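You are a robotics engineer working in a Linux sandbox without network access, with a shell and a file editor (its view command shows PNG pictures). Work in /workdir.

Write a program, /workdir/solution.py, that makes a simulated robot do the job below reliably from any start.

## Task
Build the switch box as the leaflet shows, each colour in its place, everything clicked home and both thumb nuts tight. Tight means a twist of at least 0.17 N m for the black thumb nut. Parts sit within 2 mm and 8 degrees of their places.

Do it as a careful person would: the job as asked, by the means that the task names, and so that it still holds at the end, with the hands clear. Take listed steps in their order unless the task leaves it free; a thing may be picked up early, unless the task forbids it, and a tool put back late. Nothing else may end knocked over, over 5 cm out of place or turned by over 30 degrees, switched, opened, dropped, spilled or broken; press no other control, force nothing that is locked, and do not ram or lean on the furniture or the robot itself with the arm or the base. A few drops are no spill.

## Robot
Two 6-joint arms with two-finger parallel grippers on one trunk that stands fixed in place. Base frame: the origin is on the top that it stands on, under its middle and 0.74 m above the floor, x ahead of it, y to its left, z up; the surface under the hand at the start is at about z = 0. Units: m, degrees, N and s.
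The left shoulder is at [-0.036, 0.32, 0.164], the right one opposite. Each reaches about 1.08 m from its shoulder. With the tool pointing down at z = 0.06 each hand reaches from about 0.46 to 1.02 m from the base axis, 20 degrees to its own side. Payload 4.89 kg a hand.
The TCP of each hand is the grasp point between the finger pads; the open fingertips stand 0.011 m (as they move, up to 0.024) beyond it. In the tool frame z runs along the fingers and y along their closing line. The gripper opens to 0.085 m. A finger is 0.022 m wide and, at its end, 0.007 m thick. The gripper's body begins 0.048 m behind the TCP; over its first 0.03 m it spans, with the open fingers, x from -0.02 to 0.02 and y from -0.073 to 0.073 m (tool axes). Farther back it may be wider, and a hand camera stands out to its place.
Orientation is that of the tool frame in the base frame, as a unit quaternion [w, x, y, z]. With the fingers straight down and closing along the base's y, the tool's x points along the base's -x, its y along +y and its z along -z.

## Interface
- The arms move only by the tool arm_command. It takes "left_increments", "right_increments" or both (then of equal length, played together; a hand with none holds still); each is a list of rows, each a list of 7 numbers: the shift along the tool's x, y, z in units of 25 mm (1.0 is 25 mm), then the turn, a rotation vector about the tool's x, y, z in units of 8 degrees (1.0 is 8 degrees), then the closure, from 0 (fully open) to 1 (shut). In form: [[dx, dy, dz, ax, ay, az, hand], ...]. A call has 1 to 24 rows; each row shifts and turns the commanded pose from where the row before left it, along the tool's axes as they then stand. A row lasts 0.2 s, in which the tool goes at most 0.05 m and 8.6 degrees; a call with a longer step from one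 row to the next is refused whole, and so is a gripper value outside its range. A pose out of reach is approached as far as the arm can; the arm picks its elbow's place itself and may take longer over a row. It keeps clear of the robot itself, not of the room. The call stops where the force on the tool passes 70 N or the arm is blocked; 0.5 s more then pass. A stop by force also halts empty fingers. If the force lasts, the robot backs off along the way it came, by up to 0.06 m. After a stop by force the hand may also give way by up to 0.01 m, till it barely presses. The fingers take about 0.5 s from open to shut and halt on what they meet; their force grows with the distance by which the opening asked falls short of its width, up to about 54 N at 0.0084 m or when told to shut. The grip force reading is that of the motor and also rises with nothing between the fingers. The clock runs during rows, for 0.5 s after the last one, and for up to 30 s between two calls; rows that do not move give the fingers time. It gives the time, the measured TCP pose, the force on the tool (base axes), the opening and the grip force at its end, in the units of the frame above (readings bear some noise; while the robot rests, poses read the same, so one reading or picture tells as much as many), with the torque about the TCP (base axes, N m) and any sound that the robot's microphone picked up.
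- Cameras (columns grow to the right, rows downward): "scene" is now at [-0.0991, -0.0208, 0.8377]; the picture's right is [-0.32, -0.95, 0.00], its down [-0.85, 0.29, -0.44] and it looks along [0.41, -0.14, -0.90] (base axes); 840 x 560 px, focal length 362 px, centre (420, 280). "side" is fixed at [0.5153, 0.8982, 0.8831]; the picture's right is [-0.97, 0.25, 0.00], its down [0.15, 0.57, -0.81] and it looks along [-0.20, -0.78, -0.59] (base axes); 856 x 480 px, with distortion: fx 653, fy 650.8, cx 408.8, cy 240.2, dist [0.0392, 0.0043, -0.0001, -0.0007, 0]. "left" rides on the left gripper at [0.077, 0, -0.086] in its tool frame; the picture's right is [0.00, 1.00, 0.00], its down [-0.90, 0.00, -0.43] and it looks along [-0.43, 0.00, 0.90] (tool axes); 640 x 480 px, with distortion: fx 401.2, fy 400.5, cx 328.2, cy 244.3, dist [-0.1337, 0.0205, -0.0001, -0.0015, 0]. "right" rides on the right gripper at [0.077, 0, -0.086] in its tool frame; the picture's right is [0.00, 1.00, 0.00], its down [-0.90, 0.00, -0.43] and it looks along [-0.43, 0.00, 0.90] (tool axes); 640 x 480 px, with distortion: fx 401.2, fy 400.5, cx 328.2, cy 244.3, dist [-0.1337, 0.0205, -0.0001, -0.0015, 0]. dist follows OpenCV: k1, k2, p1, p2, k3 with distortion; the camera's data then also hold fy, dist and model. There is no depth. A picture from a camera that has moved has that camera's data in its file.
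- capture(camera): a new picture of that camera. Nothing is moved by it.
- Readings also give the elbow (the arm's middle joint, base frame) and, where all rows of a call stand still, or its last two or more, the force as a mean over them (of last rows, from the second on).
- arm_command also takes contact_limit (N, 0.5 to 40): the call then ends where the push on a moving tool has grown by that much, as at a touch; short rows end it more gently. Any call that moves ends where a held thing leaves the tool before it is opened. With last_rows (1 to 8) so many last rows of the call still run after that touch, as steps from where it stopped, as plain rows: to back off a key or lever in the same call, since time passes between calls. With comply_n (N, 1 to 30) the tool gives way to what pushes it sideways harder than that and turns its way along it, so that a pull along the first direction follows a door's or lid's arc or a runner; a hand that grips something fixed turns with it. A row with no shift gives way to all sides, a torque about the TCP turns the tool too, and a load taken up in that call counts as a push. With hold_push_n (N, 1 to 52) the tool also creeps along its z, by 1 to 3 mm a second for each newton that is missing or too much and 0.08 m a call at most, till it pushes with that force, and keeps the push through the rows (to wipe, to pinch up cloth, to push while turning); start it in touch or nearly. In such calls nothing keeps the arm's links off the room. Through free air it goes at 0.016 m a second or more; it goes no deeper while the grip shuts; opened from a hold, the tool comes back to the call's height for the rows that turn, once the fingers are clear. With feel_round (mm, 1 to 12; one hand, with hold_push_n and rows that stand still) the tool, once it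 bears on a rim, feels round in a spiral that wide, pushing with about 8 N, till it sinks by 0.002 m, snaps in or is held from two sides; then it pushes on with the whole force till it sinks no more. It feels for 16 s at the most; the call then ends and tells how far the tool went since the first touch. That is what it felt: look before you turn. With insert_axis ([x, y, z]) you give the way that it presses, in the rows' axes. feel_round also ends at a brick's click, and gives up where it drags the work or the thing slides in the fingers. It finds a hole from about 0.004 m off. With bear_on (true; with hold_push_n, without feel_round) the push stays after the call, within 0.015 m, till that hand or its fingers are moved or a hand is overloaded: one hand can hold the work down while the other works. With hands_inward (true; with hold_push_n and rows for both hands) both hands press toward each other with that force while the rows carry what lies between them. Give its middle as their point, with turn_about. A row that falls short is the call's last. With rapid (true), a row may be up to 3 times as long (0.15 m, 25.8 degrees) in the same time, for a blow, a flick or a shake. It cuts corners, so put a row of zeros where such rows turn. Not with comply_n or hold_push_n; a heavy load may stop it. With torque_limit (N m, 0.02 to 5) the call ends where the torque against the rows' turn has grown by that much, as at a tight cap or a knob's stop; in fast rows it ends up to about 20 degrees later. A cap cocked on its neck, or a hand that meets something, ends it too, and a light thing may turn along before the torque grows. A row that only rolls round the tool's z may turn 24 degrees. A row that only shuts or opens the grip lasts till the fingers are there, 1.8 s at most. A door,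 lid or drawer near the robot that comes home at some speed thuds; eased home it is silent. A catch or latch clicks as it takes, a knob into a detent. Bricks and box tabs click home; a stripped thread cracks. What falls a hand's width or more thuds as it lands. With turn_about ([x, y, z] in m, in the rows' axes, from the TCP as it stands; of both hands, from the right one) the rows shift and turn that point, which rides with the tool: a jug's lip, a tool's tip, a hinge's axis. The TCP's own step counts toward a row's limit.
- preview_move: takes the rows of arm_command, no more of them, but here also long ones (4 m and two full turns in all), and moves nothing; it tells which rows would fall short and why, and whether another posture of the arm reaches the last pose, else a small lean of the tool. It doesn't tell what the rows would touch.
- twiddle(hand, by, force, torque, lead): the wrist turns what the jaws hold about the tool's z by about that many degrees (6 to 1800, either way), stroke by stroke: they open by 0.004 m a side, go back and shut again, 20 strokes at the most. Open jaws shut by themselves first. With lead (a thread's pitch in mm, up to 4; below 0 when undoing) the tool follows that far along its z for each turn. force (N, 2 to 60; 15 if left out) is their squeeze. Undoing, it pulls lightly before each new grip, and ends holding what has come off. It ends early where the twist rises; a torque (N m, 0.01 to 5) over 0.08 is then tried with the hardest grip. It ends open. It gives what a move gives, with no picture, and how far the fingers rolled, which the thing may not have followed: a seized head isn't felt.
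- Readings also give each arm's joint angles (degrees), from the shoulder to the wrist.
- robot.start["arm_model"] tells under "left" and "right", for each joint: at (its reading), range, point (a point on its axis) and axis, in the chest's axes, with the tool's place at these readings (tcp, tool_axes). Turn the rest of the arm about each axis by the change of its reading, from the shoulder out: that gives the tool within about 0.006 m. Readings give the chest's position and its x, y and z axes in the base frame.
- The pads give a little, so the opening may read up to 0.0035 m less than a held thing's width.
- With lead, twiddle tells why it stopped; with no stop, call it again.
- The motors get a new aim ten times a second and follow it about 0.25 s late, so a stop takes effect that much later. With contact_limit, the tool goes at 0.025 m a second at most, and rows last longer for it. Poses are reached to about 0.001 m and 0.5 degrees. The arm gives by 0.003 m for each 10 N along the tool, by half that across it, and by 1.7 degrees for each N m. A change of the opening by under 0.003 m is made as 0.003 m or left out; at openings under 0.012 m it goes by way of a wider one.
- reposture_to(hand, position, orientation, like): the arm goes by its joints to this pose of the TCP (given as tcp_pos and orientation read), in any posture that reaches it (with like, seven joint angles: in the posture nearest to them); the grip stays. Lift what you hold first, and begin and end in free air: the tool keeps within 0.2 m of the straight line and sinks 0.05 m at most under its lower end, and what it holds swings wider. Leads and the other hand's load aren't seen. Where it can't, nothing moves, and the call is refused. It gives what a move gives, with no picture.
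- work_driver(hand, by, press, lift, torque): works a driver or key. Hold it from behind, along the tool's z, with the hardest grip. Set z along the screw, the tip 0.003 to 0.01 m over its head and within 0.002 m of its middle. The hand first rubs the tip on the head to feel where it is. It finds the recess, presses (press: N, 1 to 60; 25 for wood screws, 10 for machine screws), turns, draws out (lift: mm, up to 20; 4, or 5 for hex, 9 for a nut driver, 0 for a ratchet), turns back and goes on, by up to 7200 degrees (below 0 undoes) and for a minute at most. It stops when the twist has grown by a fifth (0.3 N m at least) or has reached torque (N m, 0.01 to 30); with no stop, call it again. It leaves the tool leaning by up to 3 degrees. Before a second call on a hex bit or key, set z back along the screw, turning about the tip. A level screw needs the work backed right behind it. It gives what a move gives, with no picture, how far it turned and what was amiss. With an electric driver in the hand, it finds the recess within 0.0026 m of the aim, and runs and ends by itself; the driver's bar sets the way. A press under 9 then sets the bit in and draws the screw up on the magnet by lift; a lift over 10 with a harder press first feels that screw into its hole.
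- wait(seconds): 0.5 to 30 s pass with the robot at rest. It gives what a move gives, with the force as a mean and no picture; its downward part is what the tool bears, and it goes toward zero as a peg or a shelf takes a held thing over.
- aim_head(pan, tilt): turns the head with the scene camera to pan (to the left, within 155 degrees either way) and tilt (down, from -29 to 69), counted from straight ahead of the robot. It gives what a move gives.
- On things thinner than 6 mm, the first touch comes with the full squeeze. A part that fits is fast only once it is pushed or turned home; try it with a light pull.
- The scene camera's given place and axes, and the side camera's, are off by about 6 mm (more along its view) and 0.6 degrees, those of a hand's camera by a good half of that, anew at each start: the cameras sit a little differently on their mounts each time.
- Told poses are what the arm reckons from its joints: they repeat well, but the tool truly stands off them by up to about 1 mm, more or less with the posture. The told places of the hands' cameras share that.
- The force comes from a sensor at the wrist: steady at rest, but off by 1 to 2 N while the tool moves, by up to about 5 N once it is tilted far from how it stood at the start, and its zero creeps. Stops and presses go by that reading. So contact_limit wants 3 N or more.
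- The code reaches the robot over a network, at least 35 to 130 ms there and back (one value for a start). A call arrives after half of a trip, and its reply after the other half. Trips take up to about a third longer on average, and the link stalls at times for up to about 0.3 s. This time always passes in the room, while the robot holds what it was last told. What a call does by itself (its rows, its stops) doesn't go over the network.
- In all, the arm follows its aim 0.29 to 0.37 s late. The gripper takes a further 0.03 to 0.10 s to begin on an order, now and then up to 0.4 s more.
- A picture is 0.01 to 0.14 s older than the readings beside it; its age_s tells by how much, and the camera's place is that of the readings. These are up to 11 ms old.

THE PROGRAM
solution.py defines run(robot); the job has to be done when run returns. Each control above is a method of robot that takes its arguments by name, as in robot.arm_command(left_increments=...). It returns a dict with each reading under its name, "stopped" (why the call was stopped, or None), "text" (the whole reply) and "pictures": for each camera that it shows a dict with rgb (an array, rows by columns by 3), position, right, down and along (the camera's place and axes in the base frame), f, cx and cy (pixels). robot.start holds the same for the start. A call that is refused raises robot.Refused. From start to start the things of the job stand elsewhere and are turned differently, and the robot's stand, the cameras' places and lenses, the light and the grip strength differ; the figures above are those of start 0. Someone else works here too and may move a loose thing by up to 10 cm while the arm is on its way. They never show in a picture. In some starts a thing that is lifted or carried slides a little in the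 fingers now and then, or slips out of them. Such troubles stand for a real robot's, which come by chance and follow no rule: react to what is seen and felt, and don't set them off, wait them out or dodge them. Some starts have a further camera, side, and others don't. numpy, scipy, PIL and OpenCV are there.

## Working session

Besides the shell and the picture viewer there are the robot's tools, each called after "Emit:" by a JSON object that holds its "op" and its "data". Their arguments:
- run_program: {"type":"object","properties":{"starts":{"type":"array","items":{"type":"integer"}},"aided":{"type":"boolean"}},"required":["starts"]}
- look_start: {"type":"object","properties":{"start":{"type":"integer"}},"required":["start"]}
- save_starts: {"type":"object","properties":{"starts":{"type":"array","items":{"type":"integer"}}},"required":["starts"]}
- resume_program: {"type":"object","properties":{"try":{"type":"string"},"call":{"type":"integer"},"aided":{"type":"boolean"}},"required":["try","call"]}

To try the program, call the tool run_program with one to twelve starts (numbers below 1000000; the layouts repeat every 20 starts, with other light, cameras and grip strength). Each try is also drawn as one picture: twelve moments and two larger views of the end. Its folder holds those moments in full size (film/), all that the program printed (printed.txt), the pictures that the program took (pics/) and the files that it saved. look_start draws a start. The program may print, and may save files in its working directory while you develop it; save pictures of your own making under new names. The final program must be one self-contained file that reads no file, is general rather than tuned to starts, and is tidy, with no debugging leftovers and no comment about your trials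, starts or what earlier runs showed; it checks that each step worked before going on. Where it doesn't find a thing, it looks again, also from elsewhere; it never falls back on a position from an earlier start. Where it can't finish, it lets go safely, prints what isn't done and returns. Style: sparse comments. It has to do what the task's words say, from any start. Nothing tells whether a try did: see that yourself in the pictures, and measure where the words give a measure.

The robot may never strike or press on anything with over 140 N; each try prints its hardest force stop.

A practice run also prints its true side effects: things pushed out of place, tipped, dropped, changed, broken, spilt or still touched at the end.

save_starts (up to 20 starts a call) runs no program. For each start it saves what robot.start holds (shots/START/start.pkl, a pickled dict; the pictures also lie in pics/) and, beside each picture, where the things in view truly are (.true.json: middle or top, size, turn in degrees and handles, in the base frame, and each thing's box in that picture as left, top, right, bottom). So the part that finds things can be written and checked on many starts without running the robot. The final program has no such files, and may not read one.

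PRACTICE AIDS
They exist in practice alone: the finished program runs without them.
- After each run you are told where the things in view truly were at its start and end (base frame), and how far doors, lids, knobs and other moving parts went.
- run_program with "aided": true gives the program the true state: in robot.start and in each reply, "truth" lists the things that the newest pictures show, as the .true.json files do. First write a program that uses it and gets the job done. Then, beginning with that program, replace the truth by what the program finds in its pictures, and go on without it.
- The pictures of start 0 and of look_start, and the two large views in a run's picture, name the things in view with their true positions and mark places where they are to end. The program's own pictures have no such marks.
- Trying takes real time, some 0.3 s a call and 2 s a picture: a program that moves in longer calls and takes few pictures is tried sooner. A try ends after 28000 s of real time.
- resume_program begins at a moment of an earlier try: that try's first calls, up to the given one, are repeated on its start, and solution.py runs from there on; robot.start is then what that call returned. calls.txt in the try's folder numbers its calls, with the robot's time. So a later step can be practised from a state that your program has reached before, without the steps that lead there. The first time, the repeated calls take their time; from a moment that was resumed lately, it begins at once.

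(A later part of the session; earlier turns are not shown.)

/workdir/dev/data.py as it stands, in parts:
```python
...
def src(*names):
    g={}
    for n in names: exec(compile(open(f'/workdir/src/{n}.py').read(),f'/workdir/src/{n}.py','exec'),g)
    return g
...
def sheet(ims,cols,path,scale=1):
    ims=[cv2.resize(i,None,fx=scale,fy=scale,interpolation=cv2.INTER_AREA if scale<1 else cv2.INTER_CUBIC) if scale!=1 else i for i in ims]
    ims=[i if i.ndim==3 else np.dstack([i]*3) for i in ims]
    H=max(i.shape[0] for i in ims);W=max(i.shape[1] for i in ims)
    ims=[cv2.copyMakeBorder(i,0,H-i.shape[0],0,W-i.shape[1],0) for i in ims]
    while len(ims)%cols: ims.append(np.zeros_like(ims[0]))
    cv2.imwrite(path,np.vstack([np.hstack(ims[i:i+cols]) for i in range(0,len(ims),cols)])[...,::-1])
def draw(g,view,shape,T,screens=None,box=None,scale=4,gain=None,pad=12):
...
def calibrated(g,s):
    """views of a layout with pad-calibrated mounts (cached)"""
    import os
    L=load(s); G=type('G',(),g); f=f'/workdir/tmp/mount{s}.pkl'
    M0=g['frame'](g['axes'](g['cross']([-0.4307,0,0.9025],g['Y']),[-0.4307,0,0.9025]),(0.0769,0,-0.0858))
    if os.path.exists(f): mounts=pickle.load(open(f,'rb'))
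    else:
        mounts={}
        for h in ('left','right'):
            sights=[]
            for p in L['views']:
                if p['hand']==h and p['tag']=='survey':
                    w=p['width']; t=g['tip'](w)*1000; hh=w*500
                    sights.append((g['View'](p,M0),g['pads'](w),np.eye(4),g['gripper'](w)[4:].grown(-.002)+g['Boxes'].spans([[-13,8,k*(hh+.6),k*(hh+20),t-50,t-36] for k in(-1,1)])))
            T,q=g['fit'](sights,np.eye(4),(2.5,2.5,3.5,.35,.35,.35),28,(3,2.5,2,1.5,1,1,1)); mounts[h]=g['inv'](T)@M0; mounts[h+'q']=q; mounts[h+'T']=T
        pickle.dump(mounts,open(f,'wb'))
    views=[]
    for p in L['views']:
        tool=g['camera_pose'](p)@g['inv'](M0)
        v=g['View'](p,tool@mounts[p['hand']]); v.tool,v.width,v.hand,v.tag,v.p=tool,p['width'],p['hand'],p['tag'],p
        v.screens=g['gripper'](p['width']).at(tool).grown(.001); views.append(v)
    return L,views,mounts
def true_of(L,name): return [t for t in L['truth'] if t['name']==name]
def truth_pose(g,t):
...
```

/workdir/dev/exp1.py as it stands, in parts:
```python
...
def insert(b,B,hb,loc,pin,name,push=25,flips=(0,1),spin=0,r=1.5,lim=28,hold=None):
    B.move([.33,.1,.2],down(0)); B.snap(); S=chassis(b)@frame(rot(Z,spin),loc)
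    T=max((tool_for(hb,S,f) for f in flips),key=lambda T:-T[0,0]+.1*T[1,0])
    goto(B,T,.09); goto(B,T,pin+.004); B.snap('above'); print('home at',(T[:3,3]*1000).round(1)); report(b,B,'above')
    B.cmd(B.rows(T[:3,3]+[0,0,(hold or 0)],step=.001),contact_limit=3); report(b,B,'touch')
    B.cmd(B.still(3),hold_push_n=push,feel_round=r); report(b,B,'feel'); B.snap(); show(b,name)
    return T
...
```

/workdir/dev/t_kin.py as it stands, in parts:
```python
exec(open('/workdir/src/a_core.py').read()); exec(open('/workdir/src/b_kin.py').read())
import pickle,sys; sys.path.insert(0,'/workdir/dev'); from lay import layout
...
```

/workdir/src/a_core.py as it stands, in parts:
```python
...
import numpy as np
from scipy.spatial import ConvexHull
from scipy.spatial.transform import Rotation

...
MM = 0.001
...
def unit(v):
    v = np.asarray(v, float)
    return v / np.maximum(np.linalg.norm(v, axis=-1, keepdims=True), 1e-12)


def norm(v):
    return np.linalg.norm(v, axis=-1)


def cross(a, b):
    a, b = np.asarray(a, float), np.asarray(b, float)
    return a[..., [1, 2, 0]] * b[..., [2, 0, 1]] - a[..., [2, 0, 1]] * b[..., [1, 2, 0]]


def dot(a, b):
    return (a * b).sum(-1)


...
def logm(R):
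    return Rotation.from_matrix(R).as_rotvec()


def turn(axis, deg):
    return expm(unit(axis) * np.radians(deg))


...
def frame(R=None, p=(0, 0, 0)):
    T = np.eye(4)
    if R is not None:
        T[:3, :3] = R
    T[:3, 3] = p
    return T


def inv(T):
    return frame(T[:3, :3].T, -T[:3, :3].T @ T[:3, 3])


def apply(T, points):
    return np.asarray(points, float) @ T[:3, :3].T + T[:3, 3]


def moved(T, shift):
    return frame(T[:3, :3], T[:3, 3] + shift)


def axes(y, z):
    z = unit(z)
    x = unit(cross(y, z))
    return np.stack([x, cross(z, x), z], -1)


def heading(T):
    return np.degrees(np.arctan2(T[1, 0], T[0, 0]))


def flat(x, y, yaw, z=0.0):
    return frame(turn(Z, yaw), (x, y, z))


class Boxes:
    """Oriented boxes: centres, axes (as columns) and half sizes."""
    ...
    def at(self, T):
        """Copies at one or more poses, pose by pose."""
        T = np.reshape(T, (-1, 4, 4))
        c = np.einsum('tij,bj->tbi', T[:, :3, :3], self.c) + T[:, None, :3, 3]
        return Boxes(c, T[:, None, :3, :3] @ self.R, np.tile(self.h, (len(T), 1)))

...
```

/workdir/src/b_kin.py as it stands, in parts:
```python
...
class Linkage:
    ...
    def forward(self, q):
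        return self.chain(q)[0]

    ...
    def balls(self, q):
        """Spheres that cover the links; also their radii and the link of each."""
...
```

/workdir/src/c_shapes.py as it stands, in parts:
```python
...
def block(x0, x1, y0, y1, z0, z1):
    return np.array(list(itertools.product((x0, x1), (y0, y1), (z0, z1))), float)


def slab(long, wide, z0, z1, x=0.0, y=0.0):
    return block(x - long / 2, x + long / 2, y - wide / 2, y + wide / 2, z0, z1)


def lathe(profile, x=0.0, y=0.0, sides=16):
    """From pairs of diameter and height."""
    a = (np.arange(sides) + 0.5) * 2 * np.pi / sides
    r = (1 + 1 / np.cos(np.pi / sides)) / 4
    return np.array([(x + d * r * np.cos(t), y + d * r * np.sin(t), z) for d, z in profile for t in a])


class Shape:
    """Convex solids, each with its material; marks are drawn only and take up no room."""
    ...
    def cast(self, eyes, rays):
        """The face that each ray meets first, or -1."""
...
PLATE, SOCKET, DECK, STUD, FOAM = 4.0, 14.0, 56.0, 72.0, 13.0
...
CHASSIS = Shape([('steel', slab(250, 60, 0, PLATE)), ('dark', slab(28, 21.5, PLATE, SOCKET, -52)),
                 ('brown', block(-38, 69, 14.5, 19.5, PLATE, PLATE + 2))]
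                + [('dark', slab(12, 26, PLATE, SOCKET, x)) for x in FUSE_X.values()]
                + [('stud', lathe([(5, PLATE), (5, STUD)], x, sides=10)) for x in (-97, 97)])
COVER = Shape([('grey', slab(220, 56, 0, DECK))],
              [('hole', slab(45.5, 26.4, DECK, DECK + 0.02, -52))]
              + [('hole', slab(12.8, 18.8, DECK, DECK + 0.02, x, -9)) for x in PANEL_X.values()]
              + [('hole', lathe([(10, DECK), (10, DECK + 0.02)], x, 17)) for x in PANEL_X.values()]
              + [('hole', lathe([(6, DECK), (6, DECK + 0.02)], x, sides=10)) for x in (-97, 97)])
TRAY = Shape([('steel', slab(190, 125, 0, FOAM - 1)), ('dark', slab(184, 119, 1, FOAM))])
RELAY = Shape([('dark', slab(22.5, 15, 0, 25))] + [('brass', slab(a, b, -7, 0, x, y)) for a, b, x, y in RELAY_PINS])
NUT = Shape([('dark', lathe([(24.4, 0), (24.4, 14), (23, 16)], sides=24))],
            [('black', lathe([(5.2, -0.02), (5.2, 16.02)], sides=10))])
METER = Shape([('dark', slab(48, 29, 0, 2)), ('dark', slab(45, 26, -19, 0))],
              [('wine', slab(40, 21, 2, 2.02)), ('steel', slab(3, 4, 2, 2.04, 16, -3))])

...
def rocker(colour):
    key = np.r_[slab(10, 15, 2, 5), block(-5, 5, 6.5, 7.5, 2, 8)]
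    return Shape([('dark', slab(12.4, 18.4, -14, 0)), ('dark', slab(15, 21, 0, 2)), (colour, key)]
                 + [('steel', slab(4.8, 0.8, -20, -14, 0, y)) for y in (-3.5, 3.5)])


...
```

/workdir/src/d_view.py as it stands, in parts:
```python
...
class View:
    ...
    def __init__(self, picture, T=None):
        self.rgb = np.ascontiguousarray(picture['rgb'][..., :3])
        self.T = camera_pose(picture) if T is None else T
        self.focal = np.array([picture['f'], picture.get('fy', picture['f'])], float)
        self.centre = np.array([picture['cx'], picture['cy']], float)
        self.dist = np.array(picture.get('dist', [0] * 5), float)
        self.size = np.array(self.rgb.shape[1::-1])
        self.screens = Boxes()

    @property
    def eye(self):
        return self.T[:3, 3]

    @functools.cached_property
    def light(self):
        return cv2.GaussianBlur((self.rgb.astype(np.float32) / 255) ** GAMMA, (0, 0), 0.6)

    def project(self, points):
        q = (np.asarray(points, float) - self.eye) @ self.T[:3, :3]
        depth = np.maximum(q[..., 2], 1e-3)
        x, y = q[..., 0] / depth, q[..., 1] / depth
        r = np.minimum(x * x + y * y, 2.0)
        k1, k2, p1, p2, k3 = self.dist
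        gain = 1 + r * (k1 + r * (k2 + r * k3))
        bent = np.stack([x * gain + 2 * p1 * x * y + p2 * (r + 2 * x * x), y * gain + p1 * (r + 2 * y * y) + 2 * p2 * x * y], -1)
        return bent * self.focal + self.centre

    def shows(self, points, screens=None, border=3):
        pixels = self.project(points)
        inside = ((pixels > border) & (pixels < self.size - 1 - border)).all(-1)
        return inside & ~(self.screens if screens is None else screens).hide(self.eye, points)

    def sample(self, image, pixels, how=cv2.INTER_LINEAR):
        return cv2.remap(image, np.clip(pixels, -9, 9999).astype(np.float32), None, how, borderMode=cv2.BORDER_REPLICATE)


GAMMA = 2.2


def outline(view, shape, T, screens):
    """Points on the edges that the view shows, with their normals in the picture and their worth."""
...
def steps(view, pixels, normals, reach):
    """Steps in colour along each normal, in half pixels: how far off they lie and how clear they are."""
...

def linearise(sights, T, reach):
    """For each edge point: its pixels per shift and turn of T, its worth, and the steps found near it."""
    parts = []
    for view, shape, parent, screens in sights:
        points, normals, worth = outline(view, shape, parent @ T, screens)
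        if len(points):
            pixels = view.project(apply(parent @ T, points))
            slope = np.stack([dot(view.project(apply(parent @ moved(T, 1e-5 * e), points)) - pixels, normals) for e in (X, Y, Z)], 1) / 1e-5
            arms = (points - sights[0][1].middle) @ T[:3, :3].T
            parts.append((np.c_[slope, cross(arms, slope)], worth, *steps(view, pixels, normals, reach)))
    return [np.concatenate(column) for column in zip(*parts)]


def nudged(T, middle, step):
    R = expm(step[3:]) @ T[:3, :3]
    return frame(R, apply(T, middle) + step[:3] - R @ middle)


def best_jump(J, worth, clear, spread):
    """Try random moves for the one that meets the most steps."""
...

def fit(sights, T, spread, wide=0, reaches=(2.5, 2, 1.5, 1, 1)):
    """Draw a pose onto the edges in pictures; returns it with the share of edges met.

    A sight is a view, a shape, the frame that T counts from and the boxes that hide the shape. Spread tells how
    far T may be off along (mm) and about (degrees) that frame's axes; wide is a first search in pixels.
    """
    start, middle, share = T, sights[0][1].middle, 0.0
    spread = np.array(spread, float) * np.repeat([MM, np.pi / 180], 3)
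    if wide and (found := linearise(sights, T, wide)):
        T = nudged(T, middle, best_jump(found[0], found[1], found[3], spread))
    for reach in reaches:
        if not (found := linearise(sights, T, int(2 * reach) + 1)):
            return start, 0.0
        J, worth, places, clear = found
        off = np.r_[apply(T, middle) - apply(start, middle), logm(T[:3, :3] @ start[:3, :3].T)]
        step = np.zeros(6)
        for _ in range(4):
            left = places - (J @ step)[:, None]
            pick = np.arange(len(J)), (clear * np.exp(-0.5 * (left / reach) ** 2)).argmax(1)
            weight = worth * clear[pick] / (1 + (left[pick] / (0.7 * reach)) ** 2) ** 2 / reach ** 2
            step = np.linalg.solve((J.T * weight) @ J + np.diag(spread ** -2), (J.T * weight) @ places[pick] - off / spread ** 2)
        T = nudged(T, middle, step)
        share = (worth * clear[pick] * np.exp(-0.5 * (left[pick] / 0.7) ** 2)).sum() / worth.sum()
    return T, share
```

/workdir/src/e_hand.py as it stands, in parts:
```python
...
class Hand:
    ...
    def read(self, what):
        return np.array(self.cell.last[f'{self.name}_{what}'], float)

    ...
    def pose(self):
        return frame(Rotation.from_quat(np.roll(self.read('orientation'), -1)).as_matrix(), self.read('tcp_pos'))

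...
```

View /workdir/tmp/m.png

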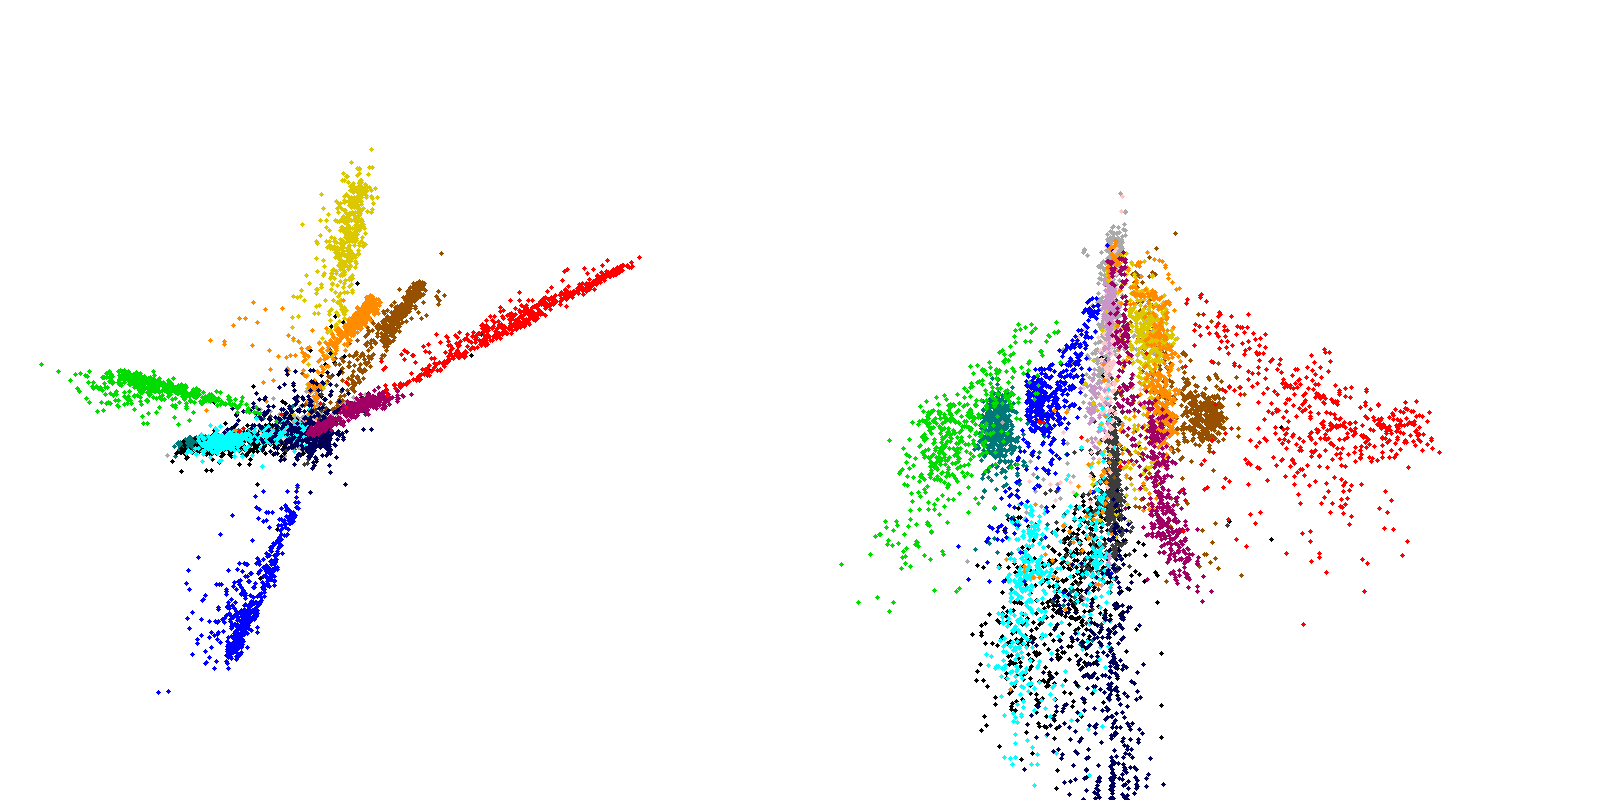

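```bash
cd /workdir; python3 - <<'EOF'
p='/workdir/src/d_view.py'; s=open(p).read()
s=s.replace('''    def project(self''','''    @functools.cached_property
    def colour(self):
        """Scaled so that the mat has its usual colour."""
        return cv2.GaussianBlur(self.rgb.astype(np.float32), (0, 0), 0.7) * (np.array([0.545, 1, 0.83]) / self.mat).astype(np.float32)

    def project(self''')
s=s.replace("        self.screens = Boxes()\n","        self.screens = Boxes()\n        self.mat = mat_colour([self])\n")
s=s.replace('''GAMMA = 2.2


''','''def mat_colour(views):
    rgb = np.concatenate([view.rgb[::8, ::8].reshape(-1, 3) for view in views]).astype(float)
    green = (rgb[:, 1] > 1.25 * rgb[:, 0]) & (rgb[:, 1] > 1.03 * rgb[:, 2]) & (rgb[:, 1] > 40)
    return np.median(rgb[green], 0) if green.sum() > 100 else np.array([60.0, 112, 93])


''').replace('** GAMMA','** 2.2')
s=s[:s.index('def linearise(')]+'''def linearise(sights, T, shifts, reach):
    """For each edge point: its pixels per move of T and per shift of a picture, its worth and the steps near it."""
    parts = []
    for k, (view, shape, parent, screens) in enumerate(sights):
        points, normals, worth = outline(view, shape, parent @ T, screens)
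        if len(points):
            pixels = view.project(apply(parent @ T, points))
            slope = np.stack([dot(view.project(apply(parent @ moved(T, 1e-5 * e), points)) - pixels, normals) for e in (X, Y, Z)], 1) / 1e-5
            arms = (points - sights[0][1].middle) @ T[:3, :3].T
            J = np.c_[slope, cross(arms, slope), np.kron(np.eye(len(sights))[k], normals)]
            parts.append((J, worth, *steps(view, pixels + shifts[2 * k:2 * k + 2], normals, reach)))
    return [np.concatenate(column) for column in zip(*parts)]


'''+s[s.index('def nudged('):s.index('def fit(')]+'''def fit(sights, T, spread, wide=0, slack=0.01, reaches=(2.5, 2, 1.5, 1, 1)):
    """Draw a pose onto the edges in pictures; returns it with the share of edges met.

    A sight is a view, a shape, the frame that T counts from and the boxes that hide the shape. Spread tells how
    far T may be off along (mm) and about (degrees) that frame's axes. Wide is a first search and slack the error
    of each picture, both in pixels.
    """
    start, middle, share = T, sights[0][1].middle, 0.0
    shifts = np.zeros(2 * len(sights))
    spread = np.r_[np.array(spread, float) * np.repeat([MM, np.pi / 180], 3), shifts + slack]
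    if wide and (found := linearise(sights, T, shifts, wide)):
        T = nudged(T, middle, best_jump(found[0][:, :6], found[1], found[3], spread[:6]))
    for reach in reaches:
        if not (found := linearise(sights, T, shifts, int(2 * reach) + 1)):
            return start, 0.0
        J, worth, places, clear = found
        off = np.r_[apply(T, middle) - apply(start, middle), logm(T[:3, :3] @ start[:3, :3].T), shifts]
        step = np.zeros(len(off))
        for _ in range(4):
            left = places - (J @ step)[:, None]
            pick = np.arange(len(J)), (clear * np.exp(-0.5 * (left / reach) ** 2)).argmax(1)
            weight = worth * clear[pick] / (1 + (left[pick] / (0.7 * reach)) ** 2) ** 2 / reach ** 2
            step = np.linalg.solve((J.T * weight) @ J + np.diag(spread ** -2), (J.T * weight) @ places[pick] - off / spread ** 2)
        T, shifts = nudged(T, middle, step[:6]), shifts + step[6:]
        share = (worth * clear[pick] * np.exp(-0.5 * (left[pick] / 0.7) ** 2)).sum() / worth.sum()
    return T, share
'''
open(p,'w').write(s)
p='/workdir/src/a_core.py'; s=open(p).read()
s=s.replace("from scipy.spatial import ConvexHull\n","from scipy import fft, ndimage\nfrom scipy.spatial import ConvexHull\n"); open(p,'w').write(s)
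p='/workdir/src/c_shapes.py'; s=open(p).read()
s=s.replace("('steel', slab(3, 4, 2, 2.04, 16, -3))","('steel', slab(3.5, 4.5, 2, 2.04, 15.5, -3.5))").replace("slab(10, 15, 2, 5), block(-5, 5, 6.5, 7.5, 2, 8)","slab(10, 15, 2, 4.6), block(-5, 5, 6.5, 7.4, 2, 7.4)")
s=s.replace("lathe([(24.4, 0), (24.4, 14), (23, 16)], sides=24)","lathe([(24.2, 0), (24.2, 13.5), (22.4, 16)], sides=24)")
open(p,'w').write(s)
EOF
cat > src/e_find.py <<'EOF'


# ---------------------------------------------------------------- finding things

# Each material is a path through (red against green, yellow against blue, log brightness) from plain to glaring.
TINTS = {
    'mat': [(-0.52, -0.06, -0.55), (-0.46, -0.05, 0.1)],
    'dark': [(-0.35, -0.06, -1.3), (0, 0, -1.4), (0, 0, -0.15)],
    'black': [(-0.1, 0, -2.2), (0, 0, -1.1)],
    'hole': [(-0.45, -0.05, -0.5), (-0.35, -0.05, -1.4), (0, 0, -1.6), (0, 0, -0.6)],
    'steel': [(-0.1, 0, 0.0), (0, 0, 0.9)],
    'grey': [(-0.15, -0.02, -0.4), (0, 0, 0.1), (0, 0, 0.6)],
    'stud': [(-0.3, -0.03, -0.5), (0, 0, 0), (0, 0, 0.8)],
    'wine': [(0.4, 0.18, -0.9), (0.2, 0.1, -0.3), (0.06, 0.03, 0.5)],
    'brass': [(0.1, 0.4, -0.6), (0.27, 0.53, 0), (0.08, 0.25, 0.7)],
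    'brown': [(0.3, 0.5, -0.7), (0.45, 0.6, -0.1), (0.15, 0.2, 0.45)],
    'red': [(0.8, 0.45, -0.8), (1.3, 0.7, -0.2), (0.35, 0.2, 0.35)],
    'yellow': [(0.05, 0.85, -0.5), (0.2, 1.08, 0.25), (0.08, 0.35, 0.65)],
    'blue': [(-0.45, -0.75, -0.8), (-0.35, -0.97, -0.1), (-0.08, -0.28, 0.45)],
    'green': [(-0.8, 0.15, -0.8), (-0.92, 0.24, -0.3), (-0.3, 0.1, 0.3)],
}


def likeness(colours, material):
    """From 0 to 1, how well colours pass for a material."""
    r, g, b = np.moveaxis(colours, -1, 0)
    level = (r + g + b) / 3 + 0.1
    scale = np.array([0.1, 0.06 if material in ('mat', 'green') else 0.09, 0.25], np.float32)
    tint = np.stack([(r - g) / level, ((r + g) / 2 - b) / level, np.log(np.maximum(level, 0.05))], -1) / scale
    path = np.array(TINTS[material], np.float32) / scale
    gaps = []
    for a, c in zip(path, path[1:]):
        off = tint - a
        off -= np.clip(off @ (c - a) / dot(c - a, c - a), 0, 1)[..., None] * (c - a)
        gaps.append(np.einsum('...i,...i', off, off))
    return np.exp(-0.5 * np.min(gaps, 0))


def resemblance(sights, T):
    """How well the colours under a shape's faces suit their materials, from 0 to 1."""
    scores = {}
    for view, shape, parent, screens in sights:
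        eye = apply(inv(parent @ T), view.eye)
        across = axes(X + 0.37 * Y, shape.middle - eye)[:, :2]
        points = shape.middle + (np.mgrid[-1:1:36j, -1:1:36j].reshape(2, -1).T * shape.radius) @ across.T
        faces = shape.cast(eye, points - eye)
        points, faces = points[faces >= 0], faces[faces >= 0]
        rays = points - eye
        depth = (shape.offsets[faces] - shape.normals[faces] @ eye) / dot(shape.normals[faces], rays)
        points = apply(parent @ T, eye + depth[:, None] * rays)
        shown = view.shows(points, screens)
        for material in set(shape.materials[faces[shown]]):
            pixels = view.project(points[shown & (shape.materials[faces] == material)])
            scores.setdefault(material, []).extend(likeness(view.sample(view.colour, pixels[None])[0], material))
    weights = [len(values) ** 0.5 for values in scores.values()]
    return float(np.exp(np.average([np.log(np.mean(v) + 0.02) for v in scores.values()], weights=weights))) if scores else 0.0


def edge_field(image, faint):
    """Two channels that give the direction of edges and are near 1 in size wherever one is clear."""
    image = cv2.GaussianBlur(image, (0, 0), 0.6).reshape(*image.shape[:2], -1)
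    gx, gy = np.gradient(image, axis=(0, 1))
    size = (gx * gx + gy * gy).sum(-1) + faint ** 2
    return [(gx * gx - gy * gy).sum(-1) / size, (2 * gx * gy).sum(-1) / size]


class Chart:
    """A patch of the bench from straight above, put together from the steepest views."""

    def __init__(self, views, low, high, pitch, height):
        self.low, self.pitch = np.array(low, float), pitch
        self.size = [fft.next_fast_len(int(n), True) for n in (np.array(high) - low) / pitch]
        grid = self.low + pitch * np.moveaxis(np.indices(self.size), 0, -1)
        self.points = np.dstack([grid, height(grid) if callable(height) else np.full(self.size, height)])
        total, weight, self.clear = 0, 1e-12, np.zeros(self.size, np.float32)
        for view in views:
            shown = view.shows(self.points[::3, ::3]).astype(np.float32)
            shown = cv2.resize(cv2.erode(shown, np.ones((3, 3))), None, fx=3, fy=3)[:self.size[0], :self.size[1]]
            if shown.any():
                colour = view.sample(view.colour, view.project(self.points))
                w = shown ** 4 * (unit(view.eye - self.points)[..., 2] ** 60 + 1e-7)
                total, weight = total + w[..., None] * colour, weight + w
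                self.clear = np.maximum(self.clear, shown * likeness(colour, 'mat'))
        self.colour = (total / weight[..., None] if np.ndim(weight) else np.zeros((*self.size, 3))).astype(np.float32)
        self.seen = np.broadcast_to(weight > 1e-9, self.size)
        self.edges = [fft.rfft2(e * self.seen) for e in edge_field(self.colour, 0.025 + 0.04 * self.colour.mean(-1))]
        self.spectrum = functools.cache(lambda material: fft.rfft2(likeness(self.colour, material) * self.seen))

    def match(self, shape, stance, yaws, count):
        """The best places for a shape in this stance: score, x, y and turn about the vertical."""
        n = int(shape.radius / self.pitch) + 3
        grid = np.moveaxis(np.mgrid[-3 * n - 1:3 * n + 2, -3 * n - 1:3 * n + 2], 0, -1).reshape(-1, 2) * self.pitch / 3
        faces = shape.cast(shape.middle + np.c_[grid, np.ones(len(grid))] @ stance, np.tile(-stance[2], (len(grid), 1)))
        names = shape.materials[faces].reshape(6 * n + 3, -1)
        materials = [m for m in sorted(set(names.flat)) if m]
        weights = np.array([(names == m).sum() for m in materials]) ** 0.4
        best, turns = np.full(self.size, -9, np.float32), np.zeros(self.size)
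        for yaw in yaws:
            spin = cv2.getRotationMatrix2D((3 * n + 1, 3 * n + 1), float(yaw), 1)
            masks = [cv2.resize(cv2.warpAffine(np.float32(names == m), spin, names.shape), (2 * n + 1,) * 2, interpolation=cv2.INTER_AREA)
                     for m in materials]
            field = edge_field(np.dstack(masks), 0.2)
            layers = [(self.spectrum(m), mask * (w / weights.sum() / mask.sum())) for m, mask, w in zip(materials, masks, weights)]
            layers += [(spectrum, e / np.hypot(*field).sum()) for spectrum, e in zip(self.edges, field)]
            score = fft.irfft2(sum(spectrum * fft.rfft2(np.float32(layer), self.size).conj() for spectrum, layer in layers), self.size)
            score = np.roll(score, (n, n), (0, 1))
            turns[score > best] = yaw
            best = np.maximum(best, score)
        peaks = np.argwhere((best == ndimage.maximum_filter(best, max(3, n // 2))) & self.seen)
        peaks = peaks[np.argsort(-best[tuple(peaks.T)])[:count]]
        return [(best[i, j], *self.points[i, j, :2], turns[i, j]) for i, j in peaks]
EOF
python3 - <<'EOF'
p='/workdir/dev/data.py'; s=open(p).read()
s=s.replace("28,(3,2.5,2,1.5,1,1,1))","28,reaches=(3,2.5,2,1.5,1,1,1))")
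s=s.replace("    return L,views,mounts\n","""    st=L['start']; link={h:g['Linkage'](st['arm_model'][h],np.array(st['chest position'])) for h in('left','right')}
    for h in link:
        mat=g['mat_colour']([v for v in views if v.hand==h and v.tag=='survey']); o='left' if h=='right' else 'right'
        for v in views:
            if v.hand!=h: continue
            v.mat=mat
            for k,q,n in((h,v.p['q'],6),(o,v.p['oq'],9)):
                c,r,l=link[k].balls(q); v.screens+=g['Boxes'](c[l<n],np.tile(np.eye(3),((l<n).sum(),1,1)),np.repeat(r[l<n,None]*.85,3,1))
            v.screens+=g['gripper'](v.p['ow']).at(link[o].forward(v.p['oq']))+g['MAST'][3:]
    return L,views,mounts
""")
open(p,'w').write(s)
EOF
cat > dev/t_chart.py <<'EOF'
import sys,time; sys.path.insert(0,'dev')
from data import *
g=src('a_core','b_kin','c_shapes','d_view','e_find'); globals().update(g)
np.set_printoptions(suppress=True,precision=2,linewidth=160)
ims=[]
for s in (0,13):
    L,V,m=calibrated(g,s); V=[v for v in V if v.tag=='survey']
    t=time.time(); c=Chart(V,(-.02,-.8),(.8,.8),.002,.011); print(time.time()-t,c.size)
    ims+=[np.clip(c.colour*130,0,255).astype(np.uint8)[::-1,::-1],(c.clear*255).astype(np.uint8)[::-1,::-1]]
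    t=time.time(); print(np.array(c.match(RELAY,turn(X,90),range(0,360,15),4)),time.time()-t,true_of(L,'plug-in relay'))
sheet(ims,2,'tmp/m.png',1.15)
EOF
export OMP_NUM_THREADS=1 OPENBLAS_NUM_THREADS=1; time python3 dev/t_chart.py
```

```text
1.0658516883850098 [432, 800]
[[  1.4    0.35  -0.21 180.  ]
 [  1.31   0.5   -0.44 270.  ]
 [  1.24   0.69  -0.05  90.  ]
 [  1.2    0.52   0.08 165.  ]] 0.22121930122375488 [{'name': 'plug-in relay', 'centre': [0.504, -0.44, 0.008], 'size': [0.023, 0.015, 0.032], 'yaw': -92.0, 'tilt': 90, 'foot_top_z': [0.0, 0.015]}]
0.9815924167633057 [432, 800]
[[  1.32   0.16  -0.06 165.  ]
 [  1.26   0.16   0.21 225.  ]
 [  1.16   0.13  -0.69 285.  ]
 [  1.1    0.32  -0.22   0.  ]] 0.19307351112365723 [{'name': 'plug-in relay', 'centre': [0.161, -0.06, 0.008], 'size': [0.023, 0.015, 0.032], 'yaw': 163.0, 'tilt': 90, 'foot_top_z': [0.0, 0.015]}]
real	0m3.259s
user	0m2.898s
sys	0m0.359s
```

View /workdir/tmp/m.png

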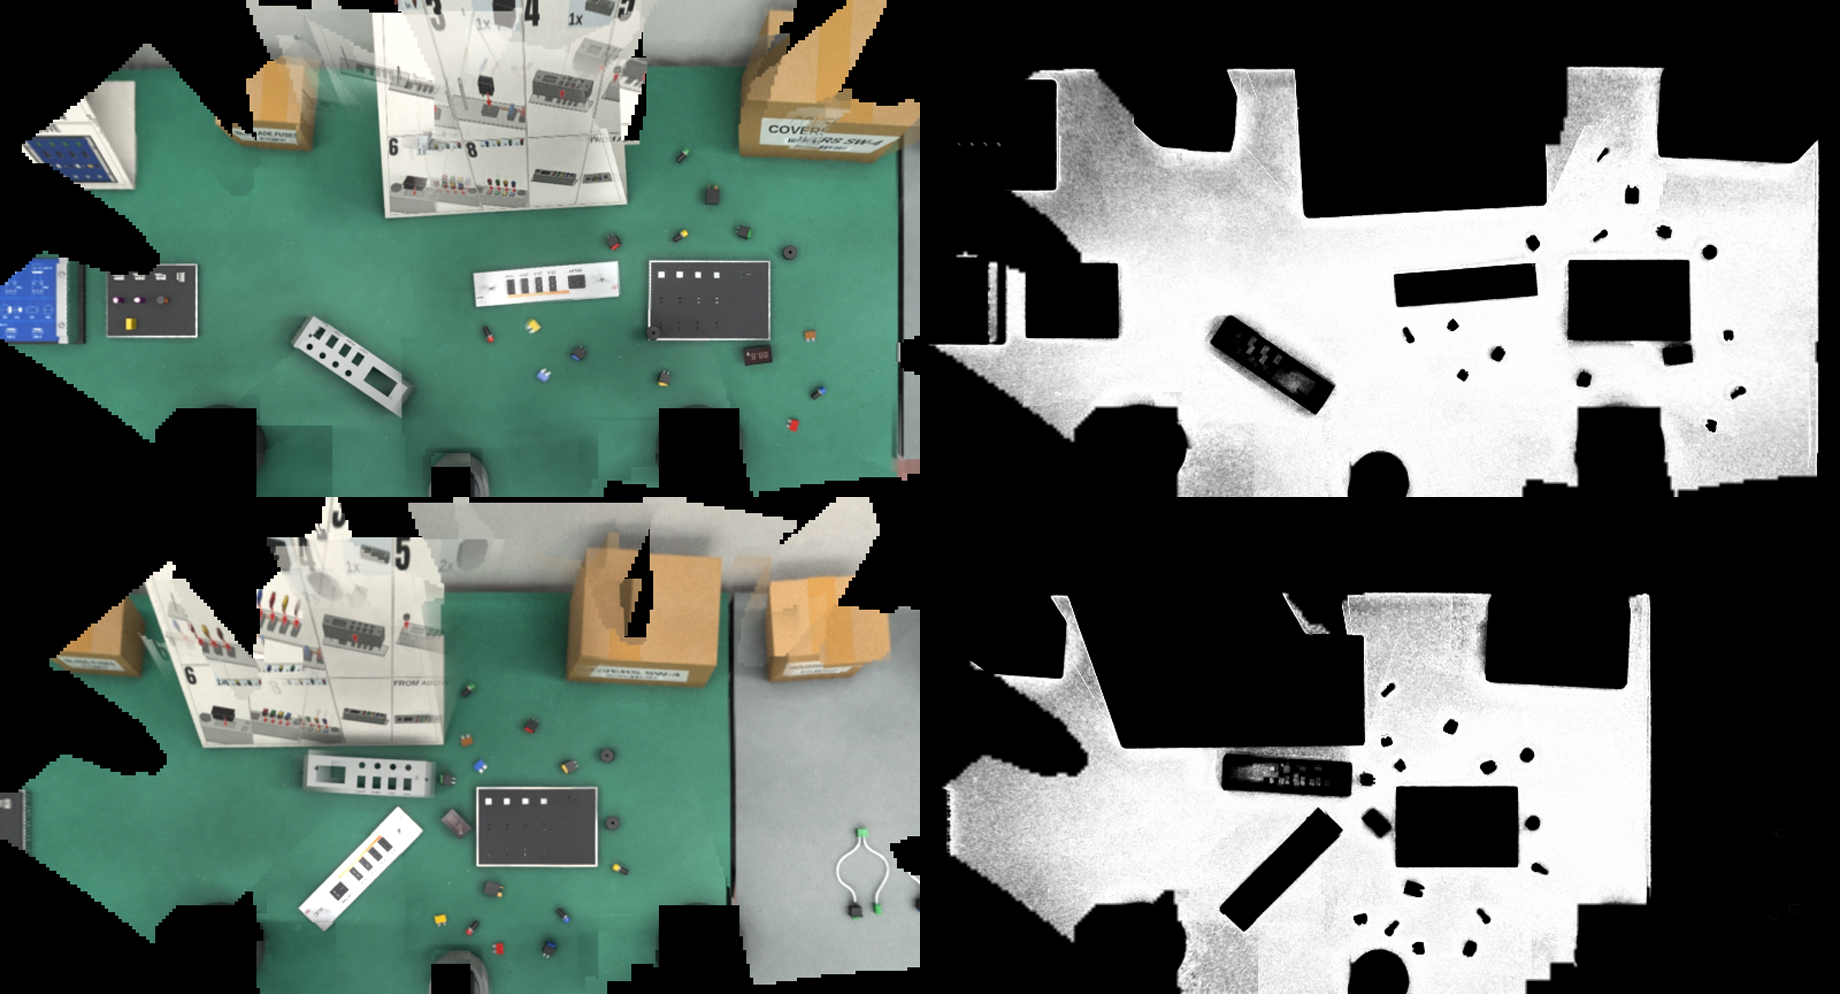

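```bash
cd /workdir; python3 - <<'EOF'
p='/workdir/src/c_shapes.py'; s=open(p).read()
s=s.replace("RELAY = Shape(","LEAFLET = Shape([('grey', np.r_[block(0, 2, -210, 210, 0, 0), block(148, 150, -210, 210, 257, 257)])])\nRELAY = Shape(")
open(p,'w').write(s)
p='/workdir/src/e_find.py'; s=open(p).read()
s=s.replace("def match(self, shape, stance, yaws, count):","def match(self, shape, stance, yaws, count, where=True):").replace("max(3, n // 2))) & self.seen)","max(3, n // 2))) & self.seen & where)")
s+='''

class Thing:
    """Something to find: its shape, the ways it may lie, and where it is."""

    def __init__(self, name, shape, stances):
        self.name, self.shape, self.stances = name, shape, stances
        self.T = None
        self.merit = 0.0

    @property
    def centre(self):
        return apply(self.T, self.shape.middle)

    def resting(self, R, x, y, floor):
        T = frame(R, np.array([x, y, 0]) - R @ self.shape.middle)
        return moved(T, (floor - apply(T, self.shape.points)[:, 2].min()) * Z)


def best_views(views, shape, T, count):
    """The views that show most of a thing, and most steeply."""
    corners = apply(T, shape.boxes.corners().reshape(-1, 3))
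    rated = []
    for view in views:
        way = view.eye - corners.mean(0)
        rated.append(view.shows(corners).mean() ** 3 * unit(way)[2] ** 2 / norm(way))
    return [(views[k], shape, np.eye(4), None) for k in np.argsort(rated)[::-1][:count] if rated[k] > 0.15 * max(rated)]


def refine(views, shape, T, spread, count=3, reaches=(2.5, 1.5, 1, 1)):
    """Fit a rough pose; returns its merit and the pose."""
    sights = best_views(views, shape, T, count)
    if not sights:
        return 0.0, T
    wide = int(2 + 0.4 * spread[0] * 2.2 / norm(sights[0][0].eye - T[:3, 3]))
    T, share = fit(sights, T, spread, wide, 0.8, reaches)
    return share * resemblance(sights, T), T


def find_large(thing, views, height, yaws, pattern=None, low=(0, -0.7), high=(0.7, 0.7)):
    chart = Chart(views, low, high, 0.004, height)
    found = [refine(views, thing.shape, flat(x, y, yaw + half) @ frame(p=-(pattern or thing.shape).middle * [1, 1, 0]), (6, 6, 1, 0.2, 0.2, 3))
             for _, x, y, yaw in chart.match(pattern or thing.shape, np.eye(3), yaws, 3) for half in ((0, 180) if len(yaws) > 30 else (0,))]
    return max(found, key=lambda f: f[0], default=(0.0, None))


def on_tray(tray, points, margin=0.0):
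    if tray.T is None:
        return np.zeros(np.shape(points)[:-1], bool)
    local = (np.asarray(points)[..., :2] - tray.T[:2, 3]) @ tray.T[:2, :2]
    return (abs(local) < TRAY.size[:2] / 2 + margin).all(-1)


def guesses(thing, tray, R, x, y):
    """The ways a part may rest at this spot, each with how far it may be off."""
    level, loose = (2.5, 2.5, 0.5, 1, 1, 8), (2.5, 2.5, 3, 7, 7, 8)
    spot = np.array([x, y, 0])
    if on_tray(tray, spot, 0.003):
        yield thing.resting(R, x, y, FOAM * MM), level
        if R[2, 2] > 0.9 and len(thing.shape.spans) > 3 > len(thing.shape.boxes) - 3:
            yield thing.resting(R, x, y, (FOAM - 6.5) * MM), (2.5, 2.5, 2, 3, 3, 8)
    if not on_tray(tray, spot, -0.003):
        yield thing.resting(R, x, y, 0), level
        if on_tray(tray, spot, thing.shape.radius):
            local = apply(inv(tray.T), spot) * [1, 1, 0]
            away = tray.T[:3, :3] @ (local - np.clip(local, 0.003 - TRAY.size / 2, TRAY.size / 2 - 0.003) * [1, 1, 0])
            for lean in (15, 30):
                yield thing.resting(turn(cross(Z, away), lean) @ R, x, y, 0), loose


def candidates(thing, views, chart, tray, where, count):
    """Fitted poses of a part, the best first."""
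    spots = [(score * weight, weight, turn(Z, yaw) @ stance, x, y) for stance, yaws, weight in thing.stances
             for score, x, y, yaw in chart.match(thing.shape, stance, yaws, count, where)]
    spots.sort(key=lambda spot: -spot[0])
    found = []
    for score, weight, R, x, y in spots[:count]:
        if score > 0.7 * spots[0][0]:
            for T, spread in guesses(thing, tray, R, x, y):
                merit, T = refine(views, thing.shape, T, spread)
                found.append((merit * weight * (1 if spread[3] < 5 else 0.93), T))
    return sorted(found, key=lambda f: -f[0])
'''
open(p,'w').write(s)
EOF
cat > dev/t_large.py <<'EOF'
import sys,time; sys.path.insert(0,'dev')
from data import *
g=src('a_core','b_kin','c_shapes','d_view','e_find'); globals().update(g)
np.set_printoptions(suppress=True,precision=2,linewidth=160)
ims=[]; out={}
for s in range(20):
    L,V,m=calibrated(g,s); V=[v for v in V if v.tag=='survey']; t0=time.time(); row=[]; out[s]={}
    for name,sh,h,yaws,pat in(('steel chassis',CHASSIS,.008,range(0,180,5),None),('grey cover',COVER,.056,range(0,180,5),None),('tray',TRAY,.013,range(60,125,5),None),('leaflet',LEAFLET,0,range(-12,13,3),Shape([('grey',block(0,60,-210,210,0,1))]))):
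        q,T=find_large(Thing(name,sh,[]),V,h,yaws,pat); tr=true_of(L,name); out[s][name]=T
        row.append('%s %.2f '%(name[-5:],q)+(str(np.r_[T[:3,3]*1000-np.array(tr[0]['centre'])*[1000,1000,0],(heading(T)-tr[0]['yaw']+180)%360-180].round(1)) if tr else str(np.r_[T[:2,3]*1000,heading(T)].round(0))))
        if s in(0,13) and not tr: ims.append(draw(g,best_views(V,sh,T,1)[0][0],sh,T,box=(0,0,640,480) if name=='leaflet' else 120,scale=1.2 if name=='leaflet' else 2.4))
    print(s,*row,round(time.time()-t0,1),flush=True)
sheet(ims,2,'tmp/m.png'); pickle.dump(out,open('tmp/large.pkl','wb'))
EOF
export OMP_NUM_THREADS=1 OPENBLAS_NUM_THREADS=1; time python3 dev/t_large.py
```

```text
0 assis 0.68 [ 1.1  0.7 -0.7 -0.3] cover 0.79 [ 0.5  0.   0.  -0.2] tray 0.51 [319. 555.  90.] aflet 0.81 [476. -81.   3.] 2.6
1 assis 0.72 [ 0.4 -0.7 -0.2 -0.2] cover 0.80 [ 0.8 -0.5  0.4  0.3] tray 0.42 [ 277. -196.   90.] aflet 0.77 [470.  71.  -1.] 2.7
2 assis 0.62 [-0.5  0.4 -0.9 -0. ] cover 0.75 [-0.9 -0.4 -0.  -0.1] tray 0.42 [ 313. -144.   90.] aflet 0.78 [517.  82.   2.] 2.5
3 assis 0.72 [ 0.   0.  -1.3 -0.2] cover 0.74 [ 0.2 -0.8 -0.3  0.4] tray 0.42 [ 314. -145.   90.] aflet 0.79 [500. 260.   1.] 2.5
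4 assis 0.53 [ 0.2 -0.1 -0.4  0.1] cover 0.76 [ 0.6 -1.  -0.2  0.1] tray 0.48 [320. 749.  90.] aflet 0.73 [510.  76.  -1.] 2.6
5 assis 0.73 [-1.2 -0.  -1.7 -0.2] cover 0.78 [-1.2 -0.7 -1.4  0.5] tray 0.39 [ 315. -144.   90.] aflet 0.76 [513. 188.  -4.] 2.5
6 assis 0.63 [ 0.9 -0.2 -0.6 -0.3] cover 0.81 [ 0.6  0.4 -0.3 -0.2] tray 0.55 [318. 750.  90.] aflet 0.73 [495.  96.  -1.] 2.5
7 assis 0.56 [-0.3  0.1 -0.5  0.4] cover 0.85 [-0.4 -0.2 -0.1  0.2] tray 0.44 [ 313. -125.   90.] aflet 0.50 [518. 181.  -2.] 2.6
8 assis 0.64 [-0.5 -0.7 -0.9  0.2] cover 0.82 [-0.7 -0.8 -0.6  0.5] tray 0.41 [ 313. -176.   90.] aflet 0.77 [517.  89.  -0.] 2.7
9 assis 0.59 [ 0.3 -0.2 -0.6  0.5] cover 0.76 [-0.6 -0.  -0.1  0.1] tray 0.44 [ 314. -144.   90.] aflet 0.50 [519. 218.  -4.] 2.4
10 assis 0.65 [-0.5 -1.8 -0.9  0.2] cover 0.76 [ 0.5 -0.6 -0.4  0.3] tray 0.50 [318. 750.  90.] aflet 0.76 [508. 128.   0.] 2.7
11 assis 0.67 [ 0.3  0.3 -0.9 -0.3] cover 0.78 [-0.1  0.9  0.2  0.2] tray 0.54 [319. 751.  90.] aflet 0.71 [514.  10.   3.] 2.4
12 assis 0.61 [-0.7  1.   0.4  0.6] cover 0.66 [-1.2  0.2  0.4 -0. ] tray 0.44 [ 313. -144.   90.] aflet 0.82 [513. 103.  -3.] 2.3
13 assis 0.59 [-0.1  0.  -0.9  0.4] cover 0.72 [-0.4 -0.   0.1 -0.1] tray 0.46 [ 276. -144.   90.] aflet 0.70 [412. 238.   1.] 2.6
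14 assis 0.67 [ 0.2  0.6 -1.4 -0. ] cover 0.77 [-0.2  0.6 -0.4  0.4] tray 0.42 [ 313. -144.   90.] aflet 0.80 [511. 130.   1.] 2.4
15 assis 0.62 [-0.5 -0.4 -0.   0.4] cover 0.77 [-0.8 -1.3 -0.3  0.4] tray 0.37 [ 315. -177.   90.] aflet 0.80 [475. 200.   4.] 2.6
16 assis 0.55 [ 0.3 -0.4 -0.8 -0. ] cover 0.79 [-0.1 -0.9  0.1  0.2] tray 0.42 [ 313. -145.   90.] aflet 0.71 [498. 129.   1.] 2.2
17 assis 0.65 [-0.   1.  -0.9 -0.2] cover 0.73 [-0.5  0.6 -0.2  0. ] tray 0.58 [270. 751.  90.] aflet 0.76 [455.  72.  -1.] 2.4
18 assis 0.71 [ 0.2 -0.  -1.1  0.3] cover 0.83 [ 0.1 -0.1 -0.4  0. ] tray 0.37 [ 314. -146.   90.] aflet 0.78 [511.  64.   1.] 2.2
19 assis 0.64 [-0.3 -0.4 -1.1  0.1] cover 0.75 [-0.5 -0.2 -0.5  0.2] tray 0.49 [317. 750.  90.] aflet 0.77 [502.  27.   0.] 2.5
real	0m52.389s
user	0m51.010s
sys	0m1.379s
```

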